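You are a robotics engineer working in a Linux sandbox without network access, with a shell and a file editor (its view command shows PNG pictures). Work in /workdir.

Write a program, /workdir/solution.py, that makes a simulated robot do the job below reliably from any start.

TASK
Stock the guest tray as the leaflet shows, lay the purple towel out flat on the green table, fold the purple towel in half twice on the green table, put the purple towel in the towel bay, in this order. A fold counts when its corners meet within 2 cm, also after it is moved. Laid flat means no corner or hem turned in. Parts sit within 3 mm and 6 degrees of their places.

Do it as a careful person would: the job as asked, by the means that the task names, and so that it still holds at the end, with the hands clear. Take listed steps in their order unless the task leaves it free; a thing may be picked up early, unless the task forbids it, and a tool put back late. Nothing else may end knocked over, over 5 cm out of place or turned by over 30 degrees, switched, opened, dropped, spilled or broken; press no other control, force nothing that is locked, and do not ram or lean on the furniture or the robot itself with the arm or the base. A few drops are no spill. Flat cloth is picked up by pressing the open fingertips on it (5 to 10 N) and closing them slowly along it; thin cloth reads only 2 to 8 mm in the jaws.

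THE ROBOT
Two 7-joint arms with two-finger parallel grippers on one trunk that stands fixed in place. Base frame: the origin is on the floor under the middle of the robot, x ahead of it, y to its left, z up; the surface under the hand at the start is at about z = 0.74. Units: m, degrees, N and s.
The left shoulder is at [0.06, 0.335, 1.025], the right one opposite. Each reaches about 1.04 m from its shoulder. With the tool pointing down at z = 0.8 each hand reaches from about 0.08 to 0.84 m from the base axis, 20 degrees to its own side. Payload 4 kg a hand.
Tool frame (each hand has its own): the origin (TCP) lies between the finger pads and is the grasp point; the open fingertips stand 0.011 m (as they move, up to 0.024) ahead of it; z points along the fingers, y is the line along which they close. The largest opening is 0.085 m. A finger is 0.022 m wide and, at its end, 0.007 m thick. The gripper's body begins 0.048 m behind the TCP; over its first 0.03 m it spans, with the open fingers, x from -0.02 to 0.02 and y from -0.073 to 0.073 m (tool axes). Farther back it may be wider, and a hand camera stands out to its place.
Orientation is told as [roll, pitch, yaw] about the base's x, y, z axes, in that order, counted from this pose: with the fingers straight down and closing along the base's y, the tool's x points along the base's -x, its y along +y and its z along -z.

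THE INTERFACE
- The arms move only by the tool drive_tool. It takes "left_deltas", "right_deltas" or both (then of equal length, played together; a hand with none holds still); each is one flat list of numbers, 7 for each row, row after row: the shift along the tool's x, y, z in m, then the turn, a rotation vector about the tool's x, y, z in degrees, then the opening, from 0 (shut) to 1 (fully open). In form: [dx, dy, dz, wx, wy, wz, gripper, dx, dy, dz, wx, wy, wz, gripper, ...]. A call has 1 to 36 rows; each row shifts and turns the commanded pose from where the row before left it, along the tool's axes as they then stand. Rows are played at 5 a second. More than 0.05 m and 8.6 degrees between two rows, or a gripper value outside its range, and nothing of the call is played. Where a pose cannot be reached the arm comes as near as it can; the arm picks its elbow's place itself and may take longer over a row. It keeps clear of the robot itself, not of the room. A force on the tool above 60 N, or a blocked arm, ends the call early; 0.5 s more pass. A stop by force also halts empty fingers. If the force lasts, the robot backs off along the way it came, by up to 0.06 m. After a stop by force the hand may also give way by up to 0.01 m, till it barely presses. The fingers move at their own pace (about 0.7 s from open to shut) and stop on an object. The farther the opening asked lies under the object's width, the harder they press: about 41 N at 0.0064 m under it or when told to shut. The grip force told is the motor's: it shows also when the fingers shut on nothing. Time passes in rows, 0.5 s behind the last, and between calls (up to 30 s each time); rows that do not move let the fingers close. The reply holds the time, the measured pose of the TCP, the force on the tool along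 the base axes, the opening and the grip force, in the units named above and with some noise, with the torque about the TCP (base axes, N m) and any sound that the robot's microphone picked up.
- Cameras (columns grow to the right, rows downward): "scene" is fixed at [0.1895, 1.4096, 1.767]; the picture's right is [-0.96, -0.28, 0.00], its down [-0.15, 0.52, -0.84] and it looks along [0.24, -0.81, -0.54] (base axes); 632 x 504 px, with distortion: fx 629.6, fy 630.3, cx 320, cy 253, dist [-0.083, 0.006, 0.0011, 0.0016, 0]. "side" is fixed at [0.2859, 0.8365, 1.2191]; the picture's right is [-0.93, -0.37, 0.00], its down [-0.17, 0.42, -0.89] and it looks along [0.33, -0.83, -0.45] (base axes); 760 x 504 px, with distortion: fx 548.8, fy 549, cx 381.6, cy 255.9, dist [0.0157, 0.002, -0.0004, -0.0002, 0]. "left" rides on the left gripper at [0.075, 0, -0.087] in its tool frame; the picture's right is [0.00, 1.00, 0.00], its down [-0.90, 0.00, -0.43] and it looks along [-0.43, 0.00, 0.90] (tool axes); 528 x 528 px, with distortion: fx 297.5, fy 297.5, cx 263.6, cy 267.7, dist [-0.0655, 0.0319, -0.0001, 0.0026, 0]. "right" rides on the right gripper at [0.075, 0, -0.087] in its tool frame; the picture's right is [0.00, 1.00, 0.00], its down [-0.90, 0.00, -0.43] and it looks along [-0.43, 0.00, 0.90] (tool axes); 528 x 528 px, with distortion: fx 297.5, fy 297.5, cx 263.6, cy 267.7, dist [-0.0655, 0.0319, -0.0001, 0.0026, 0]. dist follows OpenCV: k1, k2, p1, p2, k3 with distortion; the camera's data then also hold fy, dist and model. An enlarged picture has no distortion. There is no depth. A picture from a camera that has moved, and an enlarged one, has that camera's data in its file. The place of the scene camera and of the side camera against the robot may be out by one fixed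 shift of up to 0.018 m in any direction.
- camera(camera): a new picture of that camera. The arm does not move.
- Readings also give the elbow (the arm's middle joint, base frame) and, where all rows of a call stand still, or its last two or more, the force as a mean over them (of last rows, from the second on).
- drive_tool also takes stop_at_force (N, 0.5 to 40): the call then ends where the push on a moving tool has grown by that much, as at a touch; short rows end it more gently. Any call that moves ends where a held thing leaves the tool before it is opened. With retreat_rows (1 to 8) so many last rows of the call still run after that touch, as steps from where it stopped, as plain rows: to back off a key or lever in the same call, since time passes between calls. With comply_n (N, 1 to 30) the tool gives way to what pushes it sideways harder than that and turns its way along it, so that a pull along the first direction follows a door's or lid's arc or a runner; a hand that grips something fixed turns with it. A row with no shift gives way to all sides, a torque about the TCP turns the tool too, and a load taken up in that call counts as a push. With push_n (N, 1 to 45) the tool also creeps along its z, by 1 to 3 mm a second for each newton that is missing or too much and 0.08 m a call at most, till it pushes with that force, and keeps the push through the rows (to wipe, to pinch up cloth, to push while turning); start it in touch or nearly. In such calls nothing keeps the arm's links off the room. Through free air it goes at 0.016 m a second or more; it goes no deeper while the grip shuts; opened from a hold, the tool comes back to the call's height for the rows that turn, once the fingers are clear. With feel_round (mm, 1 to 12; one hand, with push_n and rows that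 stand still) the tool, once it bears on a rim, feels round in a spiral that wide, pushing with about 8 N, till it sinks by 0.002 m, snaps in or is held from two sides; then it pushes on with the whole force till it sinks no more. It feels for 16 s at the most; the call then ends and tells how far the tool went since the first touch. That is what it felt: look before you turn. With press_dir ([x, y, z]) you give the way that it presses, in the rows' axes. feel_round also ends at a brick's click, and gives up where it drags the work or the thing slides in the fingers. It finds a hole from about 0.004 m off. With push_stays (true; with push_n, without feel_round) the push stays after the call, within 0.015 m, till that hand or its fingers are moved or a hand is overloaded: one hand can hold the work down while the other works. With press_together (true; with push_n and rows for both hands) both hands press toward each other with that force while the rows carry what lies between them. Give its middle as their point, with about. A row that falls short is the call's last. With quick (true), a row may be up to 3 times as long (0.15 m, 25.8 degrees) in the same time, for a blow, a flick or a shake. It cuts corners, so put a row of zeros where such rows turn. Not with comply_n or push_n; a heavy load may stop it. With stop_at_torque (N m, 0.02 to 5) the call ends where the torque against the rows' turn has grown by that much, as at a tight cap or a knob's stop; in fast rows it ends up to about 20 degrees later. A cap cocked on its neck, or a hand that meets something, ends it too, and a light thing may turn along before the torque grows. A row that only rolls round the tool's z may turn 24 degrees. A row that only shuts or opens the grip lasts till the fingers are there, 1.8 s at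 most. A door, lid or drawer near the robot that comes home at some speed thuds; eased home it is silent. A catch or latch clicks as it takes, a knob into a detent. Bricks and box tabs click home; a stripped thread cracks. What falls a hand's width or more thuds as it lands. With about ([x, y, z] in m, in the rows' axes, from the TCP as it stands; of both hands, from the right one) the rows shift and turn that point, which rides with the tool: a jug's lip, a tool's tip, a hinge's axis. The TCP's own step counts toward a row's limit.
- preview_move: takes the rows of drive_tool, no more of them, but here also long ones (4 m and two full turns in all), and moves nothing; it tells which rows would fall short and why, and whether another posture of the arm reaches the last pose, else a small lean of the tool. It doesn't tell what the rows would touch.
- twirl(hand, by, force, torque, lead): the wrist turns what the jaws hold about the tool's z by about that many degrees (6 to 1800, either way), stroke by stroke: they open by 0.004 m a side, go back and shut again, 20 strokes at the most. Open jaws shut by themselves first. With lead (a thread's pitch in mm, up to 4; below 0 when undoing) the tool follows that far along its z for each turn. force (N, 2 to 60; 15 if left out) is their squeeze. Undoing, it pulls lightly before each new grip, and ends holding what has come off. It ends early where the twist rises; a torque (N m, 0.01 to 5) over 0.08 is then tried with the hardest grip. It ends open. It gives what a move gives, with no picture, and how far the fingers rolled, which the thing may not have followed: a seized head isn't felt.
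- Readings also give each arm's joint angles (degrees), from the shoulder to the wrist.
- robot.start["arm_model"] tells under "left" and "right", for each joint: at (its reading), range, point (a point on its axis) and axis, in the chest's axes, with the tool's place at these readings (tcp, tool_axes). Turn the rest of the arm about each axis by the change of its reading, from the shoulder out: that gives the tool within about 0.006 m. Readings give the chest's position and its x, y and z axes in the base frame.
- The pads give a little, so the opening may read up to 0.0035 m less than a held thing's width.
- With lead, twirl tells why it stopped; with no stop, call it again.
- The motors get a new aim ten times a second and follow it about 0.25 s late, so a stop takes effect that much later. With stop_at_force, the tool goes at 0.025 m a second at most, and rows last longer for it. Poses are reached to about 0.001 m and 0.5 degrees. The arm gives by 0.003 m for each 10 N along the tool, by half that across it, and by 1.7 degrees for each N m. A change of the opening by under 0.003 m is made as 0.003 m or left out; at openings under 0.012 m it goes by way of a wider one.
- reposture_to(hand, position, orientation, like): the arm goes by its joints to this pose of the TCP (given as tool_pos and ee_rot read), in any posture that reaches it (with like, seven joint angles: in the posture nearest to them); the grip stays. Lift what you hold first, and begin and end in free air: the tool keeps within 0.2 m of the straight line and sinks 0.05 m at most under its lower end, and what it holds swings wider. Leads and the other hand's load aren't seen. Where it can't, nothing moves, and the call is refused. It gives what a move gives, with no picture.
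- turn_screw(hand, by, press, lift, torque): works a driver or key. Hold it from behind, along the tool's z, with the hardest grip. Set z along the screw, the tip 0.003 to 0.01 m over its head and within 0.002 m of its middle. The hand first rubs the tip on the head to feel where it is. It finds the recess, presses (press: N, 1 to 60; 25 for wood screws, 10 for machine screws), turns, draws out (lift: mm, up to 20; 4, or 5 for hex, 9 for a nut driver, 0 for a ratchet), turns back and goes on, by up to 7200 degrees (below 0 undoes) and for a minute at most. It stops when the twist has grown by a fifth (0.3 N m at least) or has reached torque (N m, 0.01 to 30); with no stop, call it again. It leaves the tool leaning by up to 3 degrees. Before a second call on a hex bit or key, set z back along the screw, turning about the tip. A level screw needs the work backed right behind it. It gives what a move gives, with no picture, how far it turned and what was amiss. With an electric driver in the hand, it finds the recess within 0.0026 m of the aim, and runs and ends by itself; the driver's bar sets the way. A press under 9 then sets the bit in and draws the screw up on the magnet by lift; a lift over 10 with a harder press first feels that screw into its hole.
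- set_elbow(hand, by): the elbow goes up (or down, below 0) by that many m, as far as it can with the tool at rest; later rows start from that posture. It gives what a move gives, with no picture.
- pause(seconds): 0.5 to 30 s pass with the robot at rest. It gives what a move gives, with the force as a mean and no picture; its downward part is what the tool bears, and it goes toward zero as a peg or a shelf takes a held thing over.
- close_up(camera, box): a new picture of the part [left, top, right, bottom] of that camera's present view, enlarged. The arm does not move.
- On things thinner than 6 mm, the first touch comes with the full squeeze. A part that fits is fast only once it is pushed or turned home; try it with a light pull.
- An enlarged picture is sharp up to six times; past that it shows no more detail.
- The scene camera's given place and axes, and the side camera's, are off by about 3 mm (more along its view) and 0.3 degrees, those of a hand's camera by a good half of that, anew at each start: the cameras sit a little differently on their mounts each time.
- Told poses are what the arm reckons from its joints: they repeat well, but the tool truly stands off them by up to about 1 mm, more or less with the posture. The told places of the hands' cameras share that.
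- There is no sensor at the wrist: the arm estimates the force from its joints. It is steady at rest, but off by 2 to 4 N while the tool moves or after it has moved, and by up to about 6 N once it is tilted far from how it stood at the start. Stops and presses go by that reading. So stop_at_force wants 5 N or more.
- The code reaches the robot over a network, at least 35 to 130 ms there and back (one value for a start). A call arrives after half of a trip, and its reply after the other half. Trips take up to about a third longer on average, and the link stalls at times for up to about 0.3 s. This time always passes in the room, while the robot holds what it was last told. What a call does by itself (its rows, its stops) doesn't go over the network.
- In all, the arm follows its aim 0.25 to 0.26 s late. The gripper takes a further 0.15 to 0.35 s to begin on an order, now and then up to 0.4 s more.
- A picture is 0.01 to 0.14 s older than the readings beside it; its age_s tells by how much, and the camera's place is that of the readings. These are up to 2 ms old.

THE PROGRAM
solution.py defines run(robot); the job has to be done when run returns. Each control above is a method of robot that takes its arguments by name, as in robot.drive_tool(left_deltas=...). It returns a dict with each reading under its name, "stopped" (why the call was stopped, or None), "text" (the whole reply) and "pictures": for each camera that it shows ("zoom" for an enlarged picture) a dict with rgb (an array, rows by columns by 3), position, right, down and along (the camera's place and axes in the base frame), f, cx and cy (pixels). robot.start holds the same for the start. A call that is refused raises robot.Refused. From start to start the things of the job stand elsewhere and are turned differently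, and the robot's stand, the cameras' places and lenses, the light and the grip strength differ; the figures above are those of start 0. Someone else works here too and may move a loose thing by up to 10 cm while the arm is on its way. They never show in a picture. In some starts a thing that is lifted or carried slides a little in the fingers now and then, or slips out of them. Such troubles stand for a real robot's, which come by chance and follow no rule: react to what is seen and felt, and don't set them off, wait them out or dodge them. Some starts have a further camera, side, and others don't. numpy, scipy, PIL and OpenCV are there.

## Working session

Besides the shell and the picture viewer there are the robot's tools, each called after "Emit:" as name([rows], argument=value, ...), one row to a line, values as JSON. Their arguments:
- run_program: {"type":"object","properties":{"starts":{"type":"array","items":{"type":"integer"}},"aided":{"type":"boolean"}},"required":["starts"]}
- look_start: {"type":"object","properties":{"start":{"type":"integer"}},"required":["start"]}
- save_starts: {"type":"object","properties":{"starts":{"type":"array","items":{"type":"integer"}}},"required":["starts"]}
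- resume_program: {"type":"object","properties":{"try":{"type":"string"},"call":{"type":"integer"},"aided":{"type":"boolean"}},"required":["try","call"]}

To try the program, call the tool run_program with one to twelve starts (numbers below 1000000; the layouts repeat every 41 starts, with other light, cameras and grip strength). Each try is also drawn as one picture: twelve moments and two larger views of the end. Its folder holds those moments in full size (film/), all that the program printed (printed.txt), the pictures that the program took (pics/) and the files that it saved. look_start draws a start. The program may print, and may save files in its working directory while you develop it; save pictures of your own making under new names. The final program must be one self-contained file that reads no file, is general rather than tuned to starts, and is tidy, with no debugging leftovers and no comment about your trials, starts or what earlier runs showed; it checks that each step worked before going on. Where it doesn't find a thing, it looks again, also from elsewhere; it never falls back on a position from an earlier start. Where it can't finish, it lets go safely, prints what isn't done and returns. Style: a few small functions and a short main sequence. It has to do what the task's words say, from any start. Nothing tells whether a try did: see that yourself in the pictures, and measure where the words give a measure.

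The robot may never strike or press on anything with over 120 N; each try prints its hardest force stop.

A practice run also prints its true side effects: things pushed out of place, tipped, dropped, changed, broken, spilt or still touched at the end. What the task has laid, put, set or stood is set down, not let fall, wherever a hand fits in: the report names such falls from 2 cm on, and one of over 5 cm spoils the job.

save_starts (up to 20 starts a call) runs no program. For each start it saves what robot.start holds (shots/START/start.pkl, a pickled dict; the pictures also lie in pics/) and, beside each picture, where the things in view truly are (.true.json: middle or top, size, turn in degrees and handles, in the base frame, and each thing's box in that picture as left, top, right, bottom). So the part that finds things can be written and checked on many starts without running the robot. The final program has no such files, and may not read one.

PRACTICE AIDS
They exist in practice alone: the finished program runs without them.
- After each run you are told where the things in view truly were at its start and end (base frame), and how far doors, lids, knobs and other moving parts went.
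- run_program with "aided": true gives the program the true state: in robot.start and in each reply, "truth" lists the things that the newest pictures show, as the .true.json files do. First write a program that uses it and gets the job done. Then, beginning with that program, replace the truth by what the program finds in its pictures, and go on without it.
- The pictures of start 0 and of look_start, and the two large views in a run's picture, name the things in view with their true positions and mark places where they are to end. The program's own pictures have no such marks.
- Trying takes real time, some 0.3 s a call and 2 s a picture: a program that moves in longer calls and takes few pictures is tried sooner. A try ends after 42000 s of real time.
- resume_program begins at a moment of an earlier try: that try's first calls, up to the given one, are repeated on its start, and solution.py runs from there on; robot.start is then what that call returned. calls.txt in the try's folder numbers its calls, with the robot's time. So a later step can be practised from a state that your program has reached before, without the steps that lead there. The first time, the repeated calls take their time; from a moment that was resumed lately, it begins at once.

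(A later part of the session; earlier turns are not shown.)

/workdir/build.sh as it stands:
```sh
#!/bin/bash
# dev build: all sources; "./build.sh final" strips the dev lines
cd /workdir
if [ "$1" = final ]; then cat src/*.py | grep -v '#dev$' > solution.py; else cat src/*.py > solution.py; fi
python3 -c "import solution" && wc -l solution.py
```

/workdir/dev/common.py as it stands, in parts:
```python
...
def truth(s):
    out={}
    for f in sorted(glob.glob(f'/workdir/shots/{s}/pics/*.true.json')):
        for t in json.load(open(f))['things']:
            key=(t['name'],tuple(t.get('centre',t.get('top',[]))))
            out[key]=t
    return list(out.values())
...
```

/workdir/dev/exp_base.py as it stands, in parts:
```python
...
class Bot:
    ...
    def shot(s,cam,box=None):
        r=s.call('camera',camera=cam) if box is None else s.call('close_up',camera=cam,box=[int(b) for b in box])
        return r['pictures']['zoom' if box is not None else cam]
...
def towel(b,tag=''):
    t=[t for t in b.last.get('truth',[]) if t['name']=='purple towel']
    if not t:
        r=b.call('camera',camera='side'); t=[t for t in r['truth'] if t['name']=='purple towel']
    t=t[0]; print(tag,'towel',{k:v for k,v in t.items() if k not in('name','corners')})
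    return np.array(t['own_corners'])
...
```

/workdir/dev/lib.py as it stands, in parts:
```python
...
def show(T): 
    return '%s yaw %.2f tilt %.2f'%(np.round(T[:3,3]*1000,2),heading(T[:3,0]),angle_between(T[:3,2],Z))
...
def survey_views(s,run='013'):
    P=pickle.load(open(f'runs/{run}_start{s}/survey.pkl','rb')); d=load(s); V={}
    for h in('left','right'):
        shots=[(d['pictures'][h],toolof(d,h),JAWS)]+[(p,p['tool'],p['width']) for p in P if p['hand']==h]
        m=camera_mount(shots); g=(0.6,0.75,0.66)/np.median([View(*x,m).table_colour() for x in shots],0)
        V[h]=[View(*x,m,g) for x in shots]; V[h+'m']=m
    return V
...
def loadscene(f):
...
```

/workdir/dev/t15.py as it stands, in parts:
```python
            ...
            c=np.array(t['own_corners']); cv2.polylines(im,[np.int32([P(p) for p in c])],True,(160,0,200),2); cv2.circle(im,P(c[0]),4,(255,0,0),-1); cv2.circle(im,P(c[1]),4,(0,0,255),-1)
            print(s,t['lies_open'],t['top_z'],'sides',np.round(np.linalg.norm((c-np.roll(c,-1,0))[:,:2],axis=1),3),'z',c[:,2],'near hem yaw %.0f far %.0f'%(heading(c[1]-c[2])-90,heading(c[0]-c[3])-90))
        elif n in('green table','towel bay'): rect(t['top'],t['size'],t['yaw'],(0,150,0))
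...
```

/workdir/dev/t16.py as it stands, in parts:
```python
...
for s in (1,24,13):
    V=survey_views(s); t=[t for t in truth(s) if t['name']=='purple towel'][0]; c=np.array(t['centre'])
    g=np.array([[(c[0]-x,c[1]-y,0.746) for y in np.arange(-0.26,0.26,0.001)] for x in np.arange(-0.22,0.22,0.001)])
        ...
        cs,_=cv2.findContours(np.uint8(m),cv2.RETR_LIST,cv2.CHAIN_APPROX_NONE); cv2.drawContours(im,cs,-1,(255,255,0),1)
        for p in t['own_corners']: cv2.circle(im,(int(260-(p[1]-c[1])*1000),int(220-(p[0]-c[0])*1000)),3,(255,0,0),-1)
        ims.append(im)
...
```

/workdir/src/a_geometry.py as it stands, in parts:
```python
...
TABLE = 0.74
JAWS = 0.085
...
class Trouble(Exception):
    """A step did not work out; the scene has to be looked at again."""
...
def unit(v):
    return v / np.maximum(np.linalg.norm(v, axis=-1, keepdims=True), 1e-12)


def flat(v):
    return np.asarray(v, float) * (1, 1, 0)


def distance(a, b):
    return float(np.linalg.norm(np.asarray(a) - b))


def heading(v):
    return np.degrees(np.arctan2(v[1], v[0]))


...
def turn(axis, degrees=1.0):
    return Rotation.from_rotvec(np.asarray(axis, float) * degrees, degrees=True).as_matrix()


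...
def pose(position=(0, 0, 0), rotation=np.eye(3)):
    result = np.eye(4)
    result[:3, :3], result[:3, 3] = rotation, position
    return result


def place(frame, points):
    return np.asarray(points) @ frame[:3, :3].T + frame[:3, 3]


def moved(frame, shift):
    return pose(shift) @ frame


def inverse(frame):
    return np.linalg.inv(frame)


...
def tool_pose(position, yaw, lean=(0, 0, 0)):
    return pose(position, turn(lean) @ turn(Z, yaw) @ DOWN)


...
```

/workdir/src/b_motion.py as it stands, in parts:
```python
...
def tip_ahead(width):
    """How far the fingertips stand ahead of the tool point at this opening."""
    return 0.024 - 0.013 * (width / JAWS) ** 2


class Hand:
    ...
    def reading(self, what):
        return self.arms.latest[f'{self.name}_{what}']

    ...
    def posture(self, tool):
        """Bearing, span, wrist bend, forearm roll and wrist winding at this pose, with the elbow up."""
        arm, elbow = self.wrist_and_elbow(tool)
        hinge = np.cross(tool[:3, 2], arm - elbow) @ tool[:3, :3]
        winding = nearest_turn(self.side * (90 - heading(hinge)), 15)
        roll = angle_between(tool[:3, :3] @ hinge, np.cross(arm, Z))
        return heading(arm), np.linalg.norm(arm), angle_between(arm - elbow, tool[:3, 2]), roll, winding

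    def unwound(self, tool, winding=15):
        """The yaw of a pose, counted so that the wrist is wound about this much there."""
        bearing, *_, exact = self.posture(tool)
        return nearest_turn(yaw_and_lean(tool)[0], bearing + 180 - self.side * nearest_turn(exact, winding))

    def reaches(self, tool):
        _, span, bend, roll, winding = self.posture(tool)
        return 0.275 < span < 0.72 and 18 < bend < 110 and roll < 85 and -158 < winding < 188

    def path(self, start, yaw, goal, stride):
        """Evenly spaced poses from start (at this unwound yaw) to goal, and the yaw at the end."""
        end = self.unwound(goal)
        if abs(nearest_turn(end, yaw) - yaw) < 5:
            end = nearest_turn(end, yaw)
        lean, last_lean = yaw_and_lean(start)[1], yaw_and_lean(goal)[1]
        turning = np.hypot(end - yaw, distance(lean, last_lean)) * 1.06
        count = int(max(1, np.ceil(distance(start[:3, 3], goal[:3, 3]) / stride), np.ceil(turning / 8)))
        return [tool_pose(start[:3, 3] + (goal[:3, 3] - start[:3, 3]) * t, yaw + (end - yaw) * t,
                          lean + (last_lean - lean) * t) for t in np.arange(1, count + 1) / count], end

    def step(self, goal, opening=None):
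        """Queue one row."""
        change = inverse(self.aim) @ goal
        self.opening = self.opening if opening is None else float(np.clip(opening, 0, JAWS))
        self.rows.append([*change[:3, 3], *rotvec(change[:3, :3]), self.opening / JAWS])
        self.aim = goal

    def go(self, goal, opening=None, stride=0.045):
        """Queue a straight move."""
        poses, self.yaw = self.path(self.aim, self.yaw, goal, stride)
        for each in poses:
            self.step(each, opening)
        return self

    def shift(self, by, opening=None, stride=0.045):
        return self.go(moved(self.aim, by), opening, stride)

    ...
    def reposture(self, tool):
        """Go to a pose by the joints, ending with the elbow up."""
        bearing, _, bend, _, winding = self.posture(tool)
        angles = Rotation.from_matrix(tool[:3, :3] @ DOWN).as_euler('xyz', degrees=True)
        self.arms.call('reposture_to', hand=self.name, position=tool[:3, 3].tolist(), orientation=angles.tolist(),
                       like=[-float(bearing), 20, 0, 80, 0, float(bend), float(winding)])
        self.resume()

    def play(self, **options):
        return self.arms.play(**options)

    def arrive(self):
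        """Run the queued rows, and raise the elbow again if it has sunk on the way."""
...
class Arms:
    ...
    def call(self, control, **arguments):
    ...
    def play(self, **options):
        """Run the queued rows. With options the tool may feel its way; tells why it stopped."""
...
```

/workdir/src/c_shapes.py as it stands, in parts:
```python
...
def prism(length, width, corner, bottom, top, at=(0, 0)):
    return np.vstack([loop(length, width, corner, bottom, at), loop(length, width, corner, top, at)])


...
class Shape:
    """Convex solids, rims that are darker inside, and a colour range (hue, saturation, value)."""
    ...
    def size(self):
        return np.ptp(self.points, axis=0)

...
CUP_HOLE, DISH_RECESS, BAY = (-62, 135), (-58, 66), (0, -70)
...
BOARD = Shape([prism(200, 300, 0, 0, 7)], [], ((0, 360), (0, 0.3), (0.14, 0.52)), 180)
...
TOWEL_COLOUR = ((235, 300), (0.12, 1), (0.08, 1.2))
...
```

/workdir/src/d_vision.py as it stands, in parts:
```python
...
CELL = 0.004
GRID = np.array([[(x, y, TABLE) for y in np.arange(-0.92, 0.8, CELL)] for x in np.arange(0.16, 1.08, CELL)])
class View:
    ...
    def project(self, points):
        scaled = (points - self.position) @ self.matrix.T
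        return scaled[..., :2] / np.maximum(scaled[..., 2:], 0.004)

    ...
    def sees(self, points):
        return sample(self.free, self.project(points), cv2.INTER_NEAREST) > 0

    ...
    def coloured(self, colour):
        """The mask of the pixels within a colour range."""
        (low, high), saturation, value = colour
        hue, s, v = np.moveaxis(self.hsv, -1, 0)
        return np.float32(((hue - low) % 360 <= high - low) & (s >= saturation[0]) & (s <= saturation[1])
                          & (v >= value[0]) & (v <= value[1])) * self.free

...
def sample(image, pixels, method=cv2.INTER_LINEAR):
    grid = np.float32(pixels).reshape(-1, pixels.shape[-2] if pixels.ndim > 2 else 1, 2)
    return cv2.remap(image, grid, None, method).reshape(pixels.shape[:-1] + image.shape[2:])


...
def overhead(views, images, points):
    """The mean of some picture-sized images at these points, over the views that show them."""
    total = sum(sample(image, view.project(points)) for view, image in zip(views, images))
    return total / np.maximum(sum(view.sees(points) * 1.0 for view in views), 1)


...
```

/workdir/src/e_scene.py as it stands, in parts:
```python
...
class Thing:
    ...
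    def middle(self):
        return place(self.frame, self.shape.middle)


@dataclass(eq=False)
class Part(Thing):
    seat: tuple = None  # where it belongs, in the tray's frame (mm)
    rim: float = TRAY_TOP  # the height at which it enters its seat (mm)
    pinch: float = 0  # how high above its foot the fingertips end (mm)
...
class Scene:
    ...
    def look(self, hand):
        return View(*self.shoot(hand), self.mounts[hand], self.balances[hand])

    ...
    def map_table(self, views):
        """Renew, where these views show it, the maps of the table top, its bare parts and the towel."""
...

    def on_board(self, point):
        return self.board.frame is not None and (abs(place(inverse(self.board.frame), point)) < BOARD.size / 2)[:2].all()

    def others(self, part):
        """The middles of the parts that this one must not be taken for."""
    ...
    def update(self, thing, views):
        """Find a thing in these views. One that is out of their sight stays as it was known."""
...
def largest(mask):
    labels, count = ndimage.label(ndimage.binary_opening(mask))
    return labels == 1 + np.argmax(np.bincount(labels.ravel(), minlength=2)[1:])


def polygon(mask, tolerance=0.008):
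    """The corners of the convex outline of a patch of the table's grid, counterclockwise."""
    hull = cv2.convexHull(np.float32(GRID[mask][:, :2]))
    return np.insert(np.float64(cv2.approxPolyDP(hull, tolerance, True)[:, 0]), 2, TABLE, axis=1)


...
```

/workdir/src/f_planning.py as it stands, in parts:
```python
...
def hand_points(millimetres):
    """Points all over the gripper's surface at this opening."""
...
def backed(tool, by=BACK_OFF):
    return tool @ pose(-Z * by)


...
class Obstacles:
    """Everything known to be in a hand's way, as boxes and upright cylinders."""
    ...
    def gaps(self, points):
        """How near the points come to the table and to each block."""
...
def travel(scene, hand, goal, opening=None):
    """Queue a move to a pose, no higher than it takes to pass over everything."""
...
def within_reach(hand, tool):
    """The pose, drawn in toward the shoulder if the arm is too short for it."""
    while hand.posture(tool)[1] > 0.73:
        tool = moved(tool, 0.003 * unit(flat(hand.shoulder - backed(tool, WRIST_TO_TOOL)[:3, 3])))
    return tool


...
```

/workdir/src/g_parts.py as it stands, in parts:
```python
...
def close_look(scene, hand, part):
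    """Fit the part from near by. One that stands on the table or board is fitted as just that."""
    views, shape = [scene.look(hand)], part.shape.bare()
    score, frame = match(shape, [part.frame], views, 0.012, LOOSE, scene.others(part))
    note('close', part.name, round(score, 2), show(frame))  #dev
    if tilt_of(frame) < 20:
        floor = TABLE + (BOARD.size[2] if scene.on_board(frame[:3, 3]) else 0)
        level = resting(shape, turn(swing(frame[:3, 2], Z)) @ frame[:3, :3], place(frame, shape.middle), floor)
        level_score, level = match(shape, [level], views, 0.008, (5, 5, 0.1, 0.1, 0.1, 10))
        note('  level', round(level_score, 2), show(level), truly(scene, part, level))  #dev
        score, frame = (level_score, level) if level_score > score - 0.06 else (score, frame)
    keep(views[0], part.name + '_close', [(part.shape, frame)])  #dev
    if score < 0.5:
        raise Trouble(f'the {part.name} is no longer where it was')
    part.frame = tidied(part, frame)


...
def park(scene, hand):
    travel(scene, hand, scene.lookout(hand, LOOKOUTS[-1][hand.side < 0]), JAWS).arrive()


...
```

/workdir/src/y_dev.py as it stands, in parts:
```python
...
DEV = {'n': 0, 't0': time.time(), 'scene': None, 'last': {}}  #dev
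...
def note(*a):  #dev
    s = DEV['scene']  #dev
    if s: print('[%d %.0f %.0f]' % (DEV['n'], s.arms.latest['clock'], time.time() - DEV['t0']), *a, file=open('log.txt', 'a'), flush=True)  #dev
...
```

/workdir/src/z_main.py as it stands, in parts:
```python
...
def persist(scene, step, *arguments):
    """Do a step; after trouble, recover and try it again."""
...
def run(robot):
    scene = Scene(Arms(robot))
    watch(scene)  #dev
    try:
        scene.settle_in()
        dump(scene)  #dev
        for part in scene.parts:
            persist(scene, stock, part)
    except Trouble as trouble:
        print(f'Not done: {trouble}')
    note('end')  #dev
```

View /workdir/view/a.png

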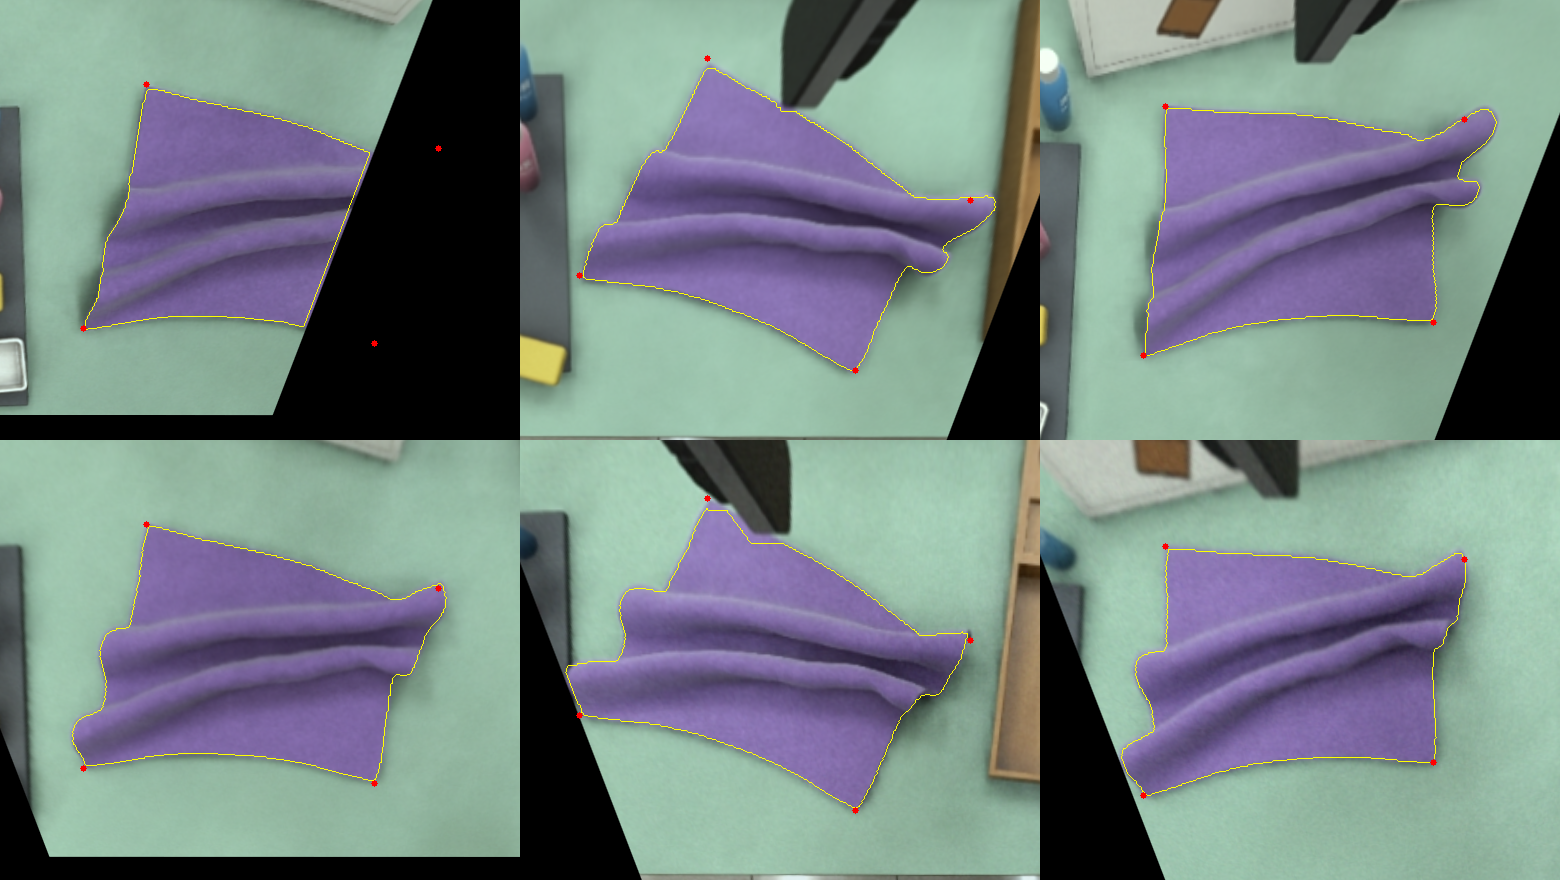

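```bash
cd /workdir && python3 - <<'E'
import re
p='src/b_motion.py'; s=open(p).read()
s=s.replace('''    def path(self, start, yaw, goal, stride):
''','''    def path(self, start, yaw, goal, stride, rows=1):
''').replace("count = int(max(1, np.ceil(distance","count = int(max(rows, np.ceil(distance")
s=s.replace('''    def go(self, goal, opening=None, stride=0.045):
        """Queue a straight move."""
        poses, self.yaw = self.path(self.aim, self.yaw, goal, stride)''','''    def go(self, goal, opening=None, stride=0.045, rows=1):
        """Queue a straight move."""
        poses, self.yaw = self.path(self.aim, self.yaw, goal, stride, rows)''')
open(p,'w').write(s)
p='src/e_scene.py'; s=open(p).read()
s=s.replace('''        return place(self.frame, self.shape.middle)

''','''        return place(self.frame, self.shape.middle)

    def covers(self, points):
        """Whether points lie within its footprint."""
        return self.frame is not None and (abs(place(inverse(self.frame), points)) < self.shape.size / 2)[..., :2].all(-1)

''',1)
s=s.replace('''    def on_board(self, point):
        return self.board.frame is not None and (abs(place(inverse(self.board.frame), point)) < BOARD.size / 2)[:2].all()

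''','')
open(p,'w').write(s)
p='src/g_parts.py'; s=open(p).read()
s=s.replace("scene.on_board(frame[:3, 3])","scene.board.covers(frame[:3, 3])")
open(p,'w').write(s)
E
cat > src/h_towel.py <<'E'

# ---------------------------------------------------------------- the towel

SIDE, LAYER = 0.317, 0.005
OUTSIDE = 0.004  # how far outside an edge the outer finger comes down
PACKET = Shape([prism(175, 60, 0, 0, 150)], [], None, 180)  # the folded towel, hanging from the jaws


@dataclass
class Outline:
    """The towel from above. Its corners run far left, near left, near right, far right."""
    corners: np.ndarray
    area: float

    @property
    def middle(self):
        return self.corners.mean(0)

    @property
    def lengths(self):
        return np.linalg.norm(self.corners - np.roll(self.corners, -1, axis=0), axis=1)

    def ends(self, side):
        return self.corners[side % 4], self.corners[(side + 1) % 4]

    def outward(self, side):
        first, last = self.ends(side)
        return np.cross(unit(last - first), Z)

    def measures(self, depth, width, tolerance):
        """Whether it is a full rectangle of this size."""
        diagonals = np.linalg.norm(self.corners[:2] - self.corners[2:], axis=1)
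        return (abs(self.lengths - (depth, width, depth, width)).max() < tolerance and np.ptp(diagonals) < 2 * tolerance
                and abs(self.area - depth * width) < tolerance * (depth + width))


LEFT, NEAR, RIGHT, FAR = range(4)


@dataclass
class Pinch:
    """One hand's hold on an edge of the towel: the outer finger comes down beside it, the inner one on it."""
    hand: Hand
    edge: np.ndarray
    outward: np.ndarray
    sense: int  # on which side the hand's camera is
    width: float
    layers: int = 1

    def tool(self, tips, outward=None, tilt=0):
        """The pose with the shut fingertips at this point."""
        outward = self.outward if outward is None else outward
        return backed(tool_pose(tips, heading(outward) + 90 * self.sense, np.cross(Z, outward) * tilt), tip_ahead(0))

    @property
    def flap(self):
        """How much of the towel comes to stand in the jaws."""
        return self.width - OUTSIDE

    @property
    def start(self):
        tilt = np.degrees(0.0035 * self.layers / self.width) if self.layers > 1 else 0
        return self.tool(self.edge + self.outward * (OUTSIDE - self.width / 2) + Z * 0.003 * self.layers, tilt=tilt)


def trace(scene, views, layers):
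    """The towel's outline in these views."""
    steps = np.arange(-0.3, 0.3, 0.0015)
    points = GRID[scene.towel].mean(0) + steps[:, None, None] * X + steps[:, None] * Y + Z * (0.002 + 0.004 * layers)
    patch = largest(overhead(views, [view.coloured(TOWEL_COLOUR) for view in views], points) > 0.6)
    if patch.sum() < 3000:
        raise Trouble('the towel is not to be seen')
    hull = cv2.approxPolyDP(cv2.convexHull(np.float32(points[patch][:, :2])), 0.001, True)[:, 0]
    corners = np.array(max(itertools.combinations(hull, 4), key=lambda four: cv2.contourArea(np.array(four))), float)
    corners = np.roll(corners, -corners.sum(1).argmax(), axis=0)
    return Outline(np.insert(corners, 2, TABLE, axis=1), patch.sum() * 0.0015 ** 2)


def look_at_towel(scene, layers):
    """Look down on the towel with both cameras."""
    for _ in range(2):
        if not scene.towel.any():
            raise Trouble('the towel is not to be seen')
        middle = GRID[scene.towel].mean(0)
        for hand in scene.arms.hands:
            over = tool_pose(flat(middle) + (0, 0.145 * hand.side, 1.06), 90 * hand.side)
            travel(scene, hand, within_reach(hand, over), JAWS)
        scene.arms.play()
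        views = [scene.look(hand) for hand in scene.arms.hands]
        scene.map_table(views)
        if scene.towel.any() and distance(GRID[scene.towel].mean(0), middle) < 0.06:
            break
    outline = trace(scene, views, layers)
    tnote('look', outline, views)  #dev
    return outline


def together(goals, stride=0.02):
    """Queue straight moves that the hands begin and end together."""
    rows = max(len(hand.path(hand.aim, hand.yaw, goal, stride)[0]) for hand, goal in goals.items())
    for hand, goal in goals.items():
        hand.go(goal, rows=rows)


def take(scene, pinches):
    """Press the open fingertips down, and draw the outer finger in while the inner one holds still."""
    for pinch in pinches:
        travel(scene, pinch.hand, backed(pinch.start, 0.06), pinch.width)
    scene.arms.play()
    for pinch in pinches:
        pinch.hand.arrive()
    together({pinch.hand: moved(pinch.start, 0.003 * Z) for pinch in pinches})
    scene.arms.play()
    for pinch in pinches:
        across = pinch.start[:3, 1] * np.sign(pinch.start[:3, 1] @ pinch.outward)
        for part in np.clip(np.arange(-1, 11) / 8, 0, 1):
            pinch.hand.step(moved(pinch.hand.aim, -across * (pinch.hand.opening - pinch.width * (1 - part)) / 2), pinch.width * (1 - part))
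    scene.arms.play(push_n=7)
    tnote('pinched', [(p.hand.name, p.hand.reading('width'), p.hand.reading('force'), np.round(p.hand.aim[:3, 3], 4), round((p.edge - place(p.hand.aim, 0.024 * Z)) @ p.outward, 4), p.hand.reading('joint angles')) for p in pinches])  #dev
    if any(pinch.hand.reading('width') < 0.0012 + 0.0012 * pinch.layers for pinch in pinches):
        raise Trouble('the fingers missed the towel')


def let_go(scene, hands, outward, width):
    """Open the jaws and draw back, so that the flap falls outward."""
    for hand in hands:
        for part in (1 / 3, 2 / 3, 1):
            hand.step(hand.aim, width * part)
        hand.shift(0.08 * Z + 0.025 * outward, stride=0.02)
    scene.arms.play()
    tnote('let go')  #dev


def corner_pinches(scene, outline, side, inset, width):
    """Both hands' holds near the ends of the near or far hem."""
    ends = sorted(outline.ends(side), key=lambda corner: -corner[1])
    along, outward = unit(ends[0] - ends[1]), outline.outward(side)
    return [Pinch(hand, end - along * inset * hand.side, outward, hand.side * int(np.sign(outward[0])), width)
            for hand, end in zip(scene.arms.hands, ends)]


def flat_spot(scene):
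    """The pose of the square of table where the spread towel has most room and both hands reach it."""
    free = scene.table > 0
    for thing in (scene.tray, scene.board, scene.leaflet):
        free = free & ~np.asarray(thing.covers(GRID))
    room = np.minimum(ndimage.distance_transform_edt(free) * CELL, 0.035)
    room += 0.1 * np.minimum(ndimage.distance_transform_edt(~scene.tray.covers(GRID)) * CELL, 0.1)
    middles, best = GRID[::2, ::2].reshape(-1, 3), (-np.inf, None)
    square = np.array([turn(Z, yaw) @ (0.5, at, 0) for yaw in range(0, 360, 90) for at in np.arange(-0.5, 0.5, 0.1)]) * SIDE
    for yaw in range(-20, 21, 5):
        cells = (middles[:, None] + square @ turn(Z, yaw).T - GRID[0, 0])[..., 1::-1] / CELL
        worth = sample(np.float32(room), cells).min(1) - 1e-4 * abs(yaw) - 0.02 * middles[:, 0]
        for hand in scene.arms.hands:
            far, near = (np.linalg.norm(flat(middles + turn(Z, yaw) @ (ahead, 0.13 * hand.side, 0) - hand.shoulder), axis=1)
                         for ahead in (0.14, -0.12))
            worth -= np.maximum(far - 0.7, 0) + np.maximum(0.29 - near, 0)
        best = max(best, (worth.max(), pose(middles[worth.argmax()], turn(Z, yaw))), key=lambda entry: entry[0])
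    note('flat spot', round(best[0], 4), show(best[1]))  #dev
    return best[1]


def lay_flat(scene, outline):
    """Lift the towel by its near corners till it hangs straight, and draw it out over the table."""
    spot, inset = flat_spot(scene), 0.04
    pinches = corner_pinches(scene, outline, NEAR, inset, 0.036)
    take(scene, pinches)
    hanging = SIDE - pinches[0].flap

    def carry(ahead, height):
        together({pinch.hand: within_reach(pinch.hand, pinch.tool(
            place(spot, (ahead, (SIDE / 2 - inset) * pinch.hand.side, height)), -spot[:3, 0])) for pinch in pinches}, 0.025)

    together({pinch.hand: moved(pinch.hand.aim, 0.03 * Z) for pinch in pinches}, 0.01)
    carry(place(inverse(spot), outline.middle)[0], hanging + 0.02)
    carry(SIDE / 2, hanging + 0.02)
    scene.arms.play()
    tnote('hanging')  #dev
    for angle in np.radians(np.arange(1, 11) * 9):
        carry(SIDE / 2 - (hanging - 0.02) * (angle / np.pi + np.sin(angle) / 2), 0.018 + hanging * (0.5 - angle / np.pi + np.cos(angle) / 2))
    carry(SIDE / 2 - hanging, 0.012)
    scene.arms.play()
    tnote('laid')  #dev
    let_go(scene, scene.arms.hands, -spot[:3, 0], 0.036)


def turn_over(scene, pinches, targets, height):
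    """Carry the pinched edge in an arc, till the fingertips stand over the targets at this height."""
    starts = [place(pinch.hand.aim, tip_ahead(0) * Z) for pinch in pinches]
    for angle in np.linspace(0, np.pi, 17)[1:]:
        rise = Z * (0.1 * np.sin(angle) + height * angle / np.pi)
        together({pinch.hand: pinch.tool(start + (target - start) * (1 - np.cos(angle)) / 2 + rise)
                  for pinch, start, target in zip(pinches, starts, targets)}, 0.04)
    scene.arms.play()
    tnote('turned')  #dev


def fold_toward(scene, outline):
    """The first fold: both hands lay the far hem on the near one."""
    inset = 0.02
    pinches = corner_pinches(scene, outline, FAR, inset, 0.042)
    take(scene, pinches)
    landings = corner_pinches(scene, outline, NEAR, inset, 0.042)
    outward = outline.outward(NEAR)
    targets = [landing.edge - outward * (landing.flap + 0.003) + np.cross(Z, outward) * DEV['skew'] for landing in landings]
    turn_over(scene, pinches, targets, 0.016)
    let_go(scene, scene.arms.hands, outward, 0.042)


def ease(obstacles, pinch, tools):
    """How well a hand gets to these poses: clear of everything, and well within its reach."""
    if not all(pinch.hand.reaches(tool) for tool in tools):
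        return -np.inf
    points = hand_points(round(1000 * pinch.width))
    gap = min(min(obstacles.gaps(place(tool, points))[1:], default=1) for tool in tools)
    _, spans, _, _, windings = zip(*map(pinch.hand.posture, tools))
    return min(gap, 0.02) - 0.1 * max(max(spans) - 0.66, 0) - 1e-4 * max(np.abs(windings).max() - 120, 0)


def step_aside(scene, hand):
    park(scene, next(other for other in scene.arms.hands if other is not hand))


def fold_across(scene, outline):
    """The second fold: one hand lays the left end on the right one."""
    edge, end = (np.mean(outline.ends(side), axis=0) for side in (LEFT, RIGHT))
    outward = unit(edge - end)
    options = [Pinch(hand, edge, outward, sense, 0.05, 2) for hand in scene.arms.hands for sense in (1, -1)]
    target = end + outward * (options[0].flap + DEV['beyond'])
    obstacles = Obstacles(scene)
    pinch = max(options, key=lambda option: ease(obstacles, option, [option.start, option.tool(target + 0.03 * Z)]))
    step_aside(scene, pinch.hand)
    take(scene, [pinch])
    turn_over(scene, [pinch], [target], 0.028)
    let_go(scene, [pinch.hand], -outward, 0.05)


def stow(scene, outline):
    """Take the folded towel by its spine, and lay it into the bay with the hems trailing."""
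    bay = place(scene.tray.frame, np.array([*BAY, 5]) / 1000)
    hand, obstacles = scene.arms.right, Obstacles(scene)
    options = []
    for sense, quarter in itertools.product((1, -1), range(4)):
        pinch = Pinch(hand, np.mean(outline.ends(LEFT), axis=0), outline.outward(LEFT), sense, 0.06, 4)
        outward, hanging = scene.tray.frame[:3, :3] @ turn(Z, 90 * quarter) @ X, 0.165 - pinch.flap
        tips = [bay + outward * (hanging * np.sin(angle) - 0.08 + 0.015 * np.cos(angle)) + Z * (0.028 + (hanging - 0.01) * np.cos(angle))
                for angle in np.radians(np.arange(0, 91, 10))]
        way = [pinch.tool(point, outward) for point in tips]
        turning = abs(hand.unwound(way[0]) - hand.unwound(pinch.start))
        options.append((ease(obstacles, pinch, [pinch.start, *way[::3]]) - 2e-5 * turning, pinch, outward, way))
    note('stow options', [round(o[0], 4) for o in options])  #dev
    _, pinch, outward, way = max(options, key=lambda option: option[0])
    step_aside(scene, hand)
    take(scene, [pinch])
    hand.go(pinch.tool(outline.middle + 0.03 * pinch.outward + 0.08 * Z), stride=0.02)
    hand.go(pinch.tool(outline.middle + 0.15 * Z), stride=0.02).play()
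    tnote('lifted')  #dev
    hand.load, hand.held = Thing('towel', PACKET), np.eye(4)
    towel, scene.towel = scene.towel, np.zeros_like(scene.towel)
    travel(scene, hand, way[0]).play()
    tnote('over')  #dev
    for tool in way[1:]:
        hand.go(tool, stride=0.02)
    hand.play()
    tnote('in')  #dev
    hand.load = None
    let_go(scene, [hand], 0.3 * outward, 0.05)
    travel(scene, hand, within_reach(hand, pinch.tool(bay + 0.25 * Z, outward)), JAWS).play()
    view = scene.look(hand)
    scene.map_table([view])
    tnote('stowed', trace(scene, [view], 4), [view])  #dev
    note('bay', show(scene.tray.frame @ pose(np.array([*BAY, 5]) / 1000)), 'outward', np.round(outward, 2))  #dev
E
cat >> src/y_dev.py <<'E'
DEV.update(skew=0.0, beyond=0.011, only='towel', film=True)  #dev
def tnote(tag, what=None, views=None):  #dev
    s = DEV['scene']  #dev
    if not s: return  #dev
    if DEV['film'] and not views:  #dev
        p = s.arms.robot.start['pictures']; cam = 'side' if 'side' in p else 'scene'; p = p[cam]  #dev
        low = min(s.arms.hands, key=lambda h: h.aim[2, 3]).aim[:3, 3]; c = np.array([p['right'], p['down'], p['along']]) @ (low - (0, 0, 0.04) - p['position'])  #dev
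        u, v, h = p['f'] * c[0] / c[2] + p['cx'], p['f'] * c[1] / c[2] + p['cy'], p['f'] * 0.15 / c[2]; H, W = p['rgb'].shape[:2]  #dev
        with suppress(Trouble): cv2.imwrite('t%03d_%s.jpg' % (DEV['n'], tag.replace(' ', '')), cv2.resize(s.arms.call('close_up', camera=cam, box=[int(max(0, u - 1.3 * h)), int(max(0, v - h)), int(min(W, u + 1.3 * h)), int(min(H, v + h))])['pictures']['zoom']['rgb'][..., 2::-1], (416, 320), interpolation=cv2.INTER_AREA))  #dev
    t = [t for t in DEV.get('truth') or [] if t['name'] == 'purple towel' and 'own_corners' in t]  #dev
    note('TOWEL', tag, *([np.int32(np.round(what.corners[:, :2] * 1000)).tolist(), np.int32(what.lengths * 1000), round(what.area, 4)] if views else [what or '']))  #dev
    if t: note('   true', np.int32(np.round(np.array(t[0]['own_corners']) * 1000)).tolist(), t[0]['lies_open'], t[0]['top_z'])  #dev
    if views:  #dev
        c = what.middle; g = c + np.arange(0.2, -0.2, -0.001)[:, None, None] * X + np.arange(0.2, -0.2, -0.001)[:, None] * Y + 0.01 * Z  #dev
        im = np.uint8(np.clip(overhead(views, [v.rgb * v.free[..., None] for v in views], g[..., None, :].repeat(1, 2)[:, :, 0]) if 0 else sum(sample(v.rgb * v.free[..., None], v.project(g)) for v in views) / np.maximum(sum(v.sees(g) * 1.0 for v in views), 1)[..., None], 0, 1) * 255).copy()  #dev
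        px = lambda q: (int(200 - (q[1] - c[1]) * 1000), int(200 - (q[0] - c[0]) * 1000))  #dev
        for q in what.corners: cv2.circle(im, px(q), 3, (255, 255, 0), 1)  #dev
        for q in (t[0]['own_corners'] if t else []): cv2.circle(im, px(q), 2, (255, 0, 0), -1)  #dev
        cv2.imwrite('t%03d_%s.jpg' % (DEV['n'], tag), im[..., ::-1])  #dev
E
python3 - <<'E'
p='/workdir/src/z_main.py'; s=open(p).read()
s=s.replace('''        for part in scene.parts:
            persist(scene, stock, part)
''','''        for part in scene.parts:
            if DEV['only'] == 'towel': break  #dev
            persist(scene, stock, part)
        lay_flat(scene, look_at_towel(scene, 1))
        fold_toward(scene, look_at_towel(scene, 1))
        fold_across(scene, look_at_towel(scene, 2))
        stow(scene, look_at_towel(scene, 4))
''')
open(p,'w').write(s)
E
./build.sh
cat > dev/t17.py <<'E'
exec(open('/workdir/dev/lib.py').read())
for s in range(41):
    T=truth(s); sc=loadscene('runs/016_start1/s011.pkl')
    for t in T:
        if t['name']=='purple towel': o=Outline(flat(np.array(t['own_corners']))+TABLE*Z,0)
        if t['name']=='green table':
            sc.table=np.uint8((abs(place(inverse(pose(t['top'],turn(Z,t['yaw']))),GRID))[...,:2]<np.array(t['size'])/2).all(-1)); edge=t['top'][0]-0.4
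    for th,n in((sc.tray,'guest tray'),(sc.board,'grey parts board'),(sc.leaflet,'leaflet')):
        t=[t for t in T if t['name']==n]
        th.frame=pose(flat(t[0]['centre'])+TABLE*Z,turn(Z,t[0]['yaw']+(90 if n.startswith('grey') and t[0]['size'][0]>0.25 else 0))) if t else None
    t0=time.time(); spot=flat_spot(sc)
    ps=corner_pinches(sc,o,NEAR,0.04,0.036)
    o2=Outline(place(spot,np.array([(1,1,0),(-1,1,0),(-1,-1,0),(1,-1,0)])*SIDE/2),0); pf=corner_pinches(sc,o2,FAR,0.02,0.042)
    print(s,'edge %.2f'%edge,show(spot)[:40],'span/wind near',[np.round(p.hand.posture(p.start),2)[[1,4]].tolist() for p in ps],'far',[np.round(p.hand.posture(p.start),2)[[1,4]].tolist() for p in pf],'hang',[round(p.hand.posture(moved(p.start,0.3*Z))[1],2) for p in pf],'%.1f'%(time.time()-t0))
E
python3 dev/t17.py | sed 's/np.float64//g'
```

```text
1586 solution.py
0 edge 0.32 [512.  48. 740.] yaw 0.00 tilt 0.00 span/wind near [[0.48, 64.54], [0.51, 60.7]] far [[0.61, 75.95], [0.64, 67.61]] hang [(0.71), (0.73)] 0.3
1 edge 0.27 [ 464. -128.  740.] yaw 0.00 tilt 0.00 span/wind near [[0.47, 52.96], [0.38, 61.94]] far [[0.64, 59.25], [0.55, 82.84]] hang [(0.73), (0.65)] 0.2
2 edge 0.27 [ 464. -112.  740.] yaw 0.00 tilt 0.00 span/wind near [[0.52, 60.28], [0.38, 59.99]] far [[0.63, 60.51], [0.55, 81.19]] hang [(0.72), (0.65)] 0.3
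3 edge 0.27 [ 464. -128.  740.] yaw 0.00 tilt 0.00 span/wind near [[0.49, 48.17], [0.34, 66.98]] far [[0.64, 59.25], [0.55, 82.84]] hang [(0.73), (0.65)] 0.2
4 edge 0.32 [512. -40. 740.] yaw 0.00 tilt 0.00 span/wind near [[0.53, 67.25], [0.48, 58.36]] far [[0.64, 68.27], [0.62, 75.23]] hang [(0.73), (0.71)] 0.2
5 edge 0.32 [512. -64. 740.] yaw 0.00 tilt 0.00 span/wind near [[0.51, 56.67], [0.46, 66.57]] far [[0.65, 66.3], [0.61, 77.41]] hang [(0.74), (0.7)] 0.2
6 edge 0.27 [464. -80. 740.] yaw 0.00 tilt 0.00 span/wind near [[0.45, 69.11], [0.39, 43.13]] far [[0.61, 63.12], [0.56, 77.94]] hang [(0.71), (0.66)] 0.3
7 edge 0.37 [568. -56. 740.] yaw 0.00 tilt 0.00 span/wind near [[0.56, 39.84], [0.51, 88.54]] far [[0.7, 68.76], [0.67, 77.79]] hang [(0.78), (0.75)] 0.3
8 edge 0.32 [512. -32. 740.] yaw 0.00 tilt 0.00 span/wind near [[0.5, 63.73], [0.5, 61.86]] far [[0.64, 68.94], [0.62, 74.51]] hang [(0.73), (0.71)] 0.3
9 edge 0.37 [576. -80. 740.] yaw 5.00 tilt 0.00 span/wind near [[0.56, 73.61], [0.45, 52.45]] far [[0.7, 62.68], [0.68, 84.06]] hang [(0.78), (0.77)] 0.2
10 edge 0.37 [ 552. -112.  740.] yaw 0.00 tilt 0.00 span/wind near [[0.58, 58.48], [0.5, 72.02]] far [[0.71, 64.03], [0.64, 82.4]] hang [(0.79), (0.73)] 0.3
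11 edge 0.27 [464. -72. 740.] yaw 0.00 tilt 0.00 span/wind near [[0.47, 56.87], [0.35, 56.35]] far [[0.61, 63.79], [0.56, 77.14]] hang [(0.7), (0.66)] 0.2
12 edge 0.37 [560. -72. 740.] yaw 0.00 tilt 0.00 span/wind near [[0.53, 61.02], [0.47, 64.23]] far [[0.7, 67.29], [0.66, 79.02]] hang [(0.78), (0.74)] 0.2
13 edge 0.32 [512. -32. 740.] yaw 0.00 tilt 0.00 span/wind near [[0.46, 54.98], [0.5, 67.34]] far [[0.64, 68.94], [0.62, 74.51]] hang [(0.73), (0.71)] 0.2
14 edge 0.37 [568.  24. 740.] yaw 0.00 tilt 0.00 span/wind near [[0.49, 77.29], [0.57, 51.96]] far [[0.67, 75.13], [0.69, 71.25]] hang [(0.76), (0.77)] 0.2
15 edge 0.37 [568. -56. 740.] yaw 0.00 tilt 0.00 span/wind near [[0.53, 50.73], [0.44, 73.87]] far [[0.7, 68.76], [0.67, 77.79]] hang [(0.78), (0.75)] 0.2
16 edge 0.32 [512.  96. 740.] yaw 0.00 tilt 0.00 span/wind near [[0.48, 80.71], [0.57, 48.48]] far [[0.6, 80.39], [0.66, 63.76]] hang [(0.7), (0.75)] 0.3
17 edge 0.37 [ 584. -104.  740.] yaw 10.00 tilt 0.00 span/wind near [[0.55, 40.38], [0.45, 85.59]] far [[0.7, 56.5], [0.7, 90.16]] hang [(0.78), (0.78)] 0.3
18 edge 0.37 [576.  80. 740.] yaw -5.00 tilt 0.00 span/wind near [[0.5, 98.52], [0.55, 27.1]] far [[0.68, 84.06], [0.7, 62.68]] hang [(0.77), (0.78)] 0.3
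19 edge 0.32 [512. -56. 740.] yaw 0.00 tilt 0.00 span/wind near [[0.46, 62.85], [0.42, 54.02]] far [[0.65, 66.95], [0.61, 76.68]] hang [(0.73), (0.7)] 0.3
20 edge 0.32 [512. -72. 740.] yaw 0.00 tilt 0.00 span/wind near [[0.49, 68.37], [0.43, 50.88]] far [[0.65, 65.66], [0.61, 78.15]] hang [(0.74), (0.7)] 0.3
21 edge 0.37 [568.  32. 740.] yaw 0.00 tilt 0.00 span/wind near [[0.5, 68.45], [0.54, 59.26]] far [[0.67, 75.79], [0.69, 70.62]] hang [(0.76), (0.77)] 0.3
22 edge 0.27 [ 464. -112.  740.] yaw 0.00 tilt 0.00 span/wind near [[0.47, 52.96], [0.38, 61.94]] far [[0.63, 60.51], [0.55, 81.19]] hang [(0.72), (0.65)] 0.3
23 edge 0.37 [560.  64. 740.] yaw 0.00 tilt 0.00 span/wind near [[0.45, 81.89], [0.53, 42.7]] far [[0.66, 78.33], [0.69, 67.9]] hang [(0.74), (0.78)] 0.3
24 edge 0.42 [592.   8. 740.] yaw 0.00 tilt 0.00 span/wind near [[0.54, 91.17], [0.54, 36.39]] far [[0.7, 74.36], [0.71, 73.11]] hang [(0.78), (0.79)] 0.3
25 edge 0.27 [ 464. -136.  740.] yaw 0.00 tilt 0.00 span/wind near [[0.5, 50.46], [0.39, 68.57]] far [[0.64, 58.64], [0.55, 83.67]] hang [(0.73), (0.65)] 0.3
26 edge 0.22 [424. -48. 740.] yaw 0.00 tilt 0.00 span/wind near [[0.45, 31.84], [0.35, 78.55]] far [[0.56, 64.19], [0.53, 73.63]] hang [(0.66), (0.63)] 0.3
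27 edge 0.22 [416.   0. 740.] yaw 0.00 tilt 0.00 span/wind near [[0.4, 53.87], [0.37, 51.36]] far [[0.54, 68.45], [0.54, 68.45]] hang [(0.64), (0.64)] 0.3
28 edge 0.27 [464. -24. 740.] yaw 0.00 tilt 0.00 span/wind near [[0.49, 68.58], [0.45, 52.47]] far [[0.59, 67.99], [0.57, 72.45]] hang [(0.69), (0.67)] 0.3
29 edge 0.27 [472.  64. 740.] yaw 5.00 tilt 0.00 span/wind near [[0.37, 74.73], [0.45, 37.37]] far [[0.56, 72.42], [0.63, 69.18]] hang [(0.66), (0.72)] 0.3
30 edge 0.37 [568. -56. 740.] yaw 0.00 tilt 0.00 span/wind near [[0.48, 59.48], [0.46, 61.84]] far [[0.7, 68.76], [0.67, 77.79]] hang [(0.78), (0.75)] 0.3
31 edge 0.37 [576.  80. 740.] yaw -5.00 tilt 0.00 span/wind near [[0.48, 76.49], [0.57, 52.5]] far [[0.68, 84.06], [0.7, 62.68]] hang [(0.77), (0.78)] 0.3
32 edge 0.27 [464.  40. 740.] yaw 0.00 tilt 0.00 span/wind near [[0.4, 63.96], [0.41, 46.02]] far [[0.57, 73.99], [0.6, 66.56]] hang [(0.67), (0.69)] 0.3
33 edge 0.37 [ 568. -104.  740.] yaw 5.00 tilt 0.00 span/wind near [[0.55, 39.89], [0.45, 86.08]] far [[0.7, 60.62], [0.67, 85.94]] hang [(0.78), (0.76)] 0.3
34 edge 0.37 [568. -16. 740.] yaw 0.00 tilt 0.00 span/wind near [[0.43, 58.91], [0.47, 60.03]] far [[0.69, 71.88], [0.68, 74.47]] hang [(0.77), (0.76)] 0.3
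35 edge 0.37 [568. -56. 740.] yaw 0.00 tilt 0.00 span/wind near [[0.46, 39.33], [0.47, 80.43]] far [[0.7, 68.76], [0.67, 77.79]] hang [(0.78), (0.75)] 0.3
36 edge 0.37 [560. -88. 740.] yaw 0.00 tilt 0.00 span/wind near [[0.56, 46.77], [0.5, 81.86]] far [[0.7, 66.08], [0.65, 80.4]] hang [(0.78), (0.74)] 0.3
37 edge 0.32 [512.  -8. 740.] yaw 0.00 tilt 0.00 span/wind near [[0.44, 74.42], [0.45, 42.26]] far [[0.63, 70.99], [0.62, 72.38]] hang [(0.72), (0.72)] 0.3
38 edge 0.27 [464. -24. 740.] yaw 0.00 tilt 0.00 span/wind near [[0.41, 33.74], [0.37, 72.75]] far [[0.59, 67.99], [0.57, 72.45]] hang [(0.69), (0.67)] 0.3
39 edge 0.22 [416.   8. 740.] yaw 0.00 tilt 0.00 span/wind near [[0.39, 53.82], [0.44, 59.04]] far [[0.53, 69.25], [0.54, 67.65]] hang [(0.64), (0.64)] 0.3
40 edge 0.37 [568. -56. 740.] yaw 0.00 tilt 0.00 span/wind near [[0.52, 69.26], [0.53, 58.4]] far [[0.7, 68.76], [0.67, 77.79]] hang [(0.78), (0.75)] 0.3
```

```bash
cd /workdir && python3 - <<'E'
p='src/h_towel.py'; s=open(p).read()
s=s.replace('''        together({pinch.hand: within_reach(pinch.hand, pinch.tool(
            place(spot, (ahead, (SIDE / 2 - inset) * pinch.hand.side, height)), -spot[:3, 0])) for pinch in pinches}, 0.025)
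''','''        together({pinch.hand: pinch.tool(place(spot, (ahead, (SIDE / 2 - inset) * pinch.hand.side, height)),
                                         -spot[:3, 0], tilt=75 * height) for pinch in pinches}, 0.025)
''').replace("    carry(SIDE / 2, hanging + 0.02)\n","    carry(SIDE / 2 - 0.01, hanging + 0.02)\n").replace("carry(SIDE / 2 - (hanging - 0.02) * (angle","carry(SIDE / 2 - 0.01 - (hanging - 0.03) * (angle")
open(p,'w').write(s)
E
./build.sh
```

```text
1586 solution.py
```

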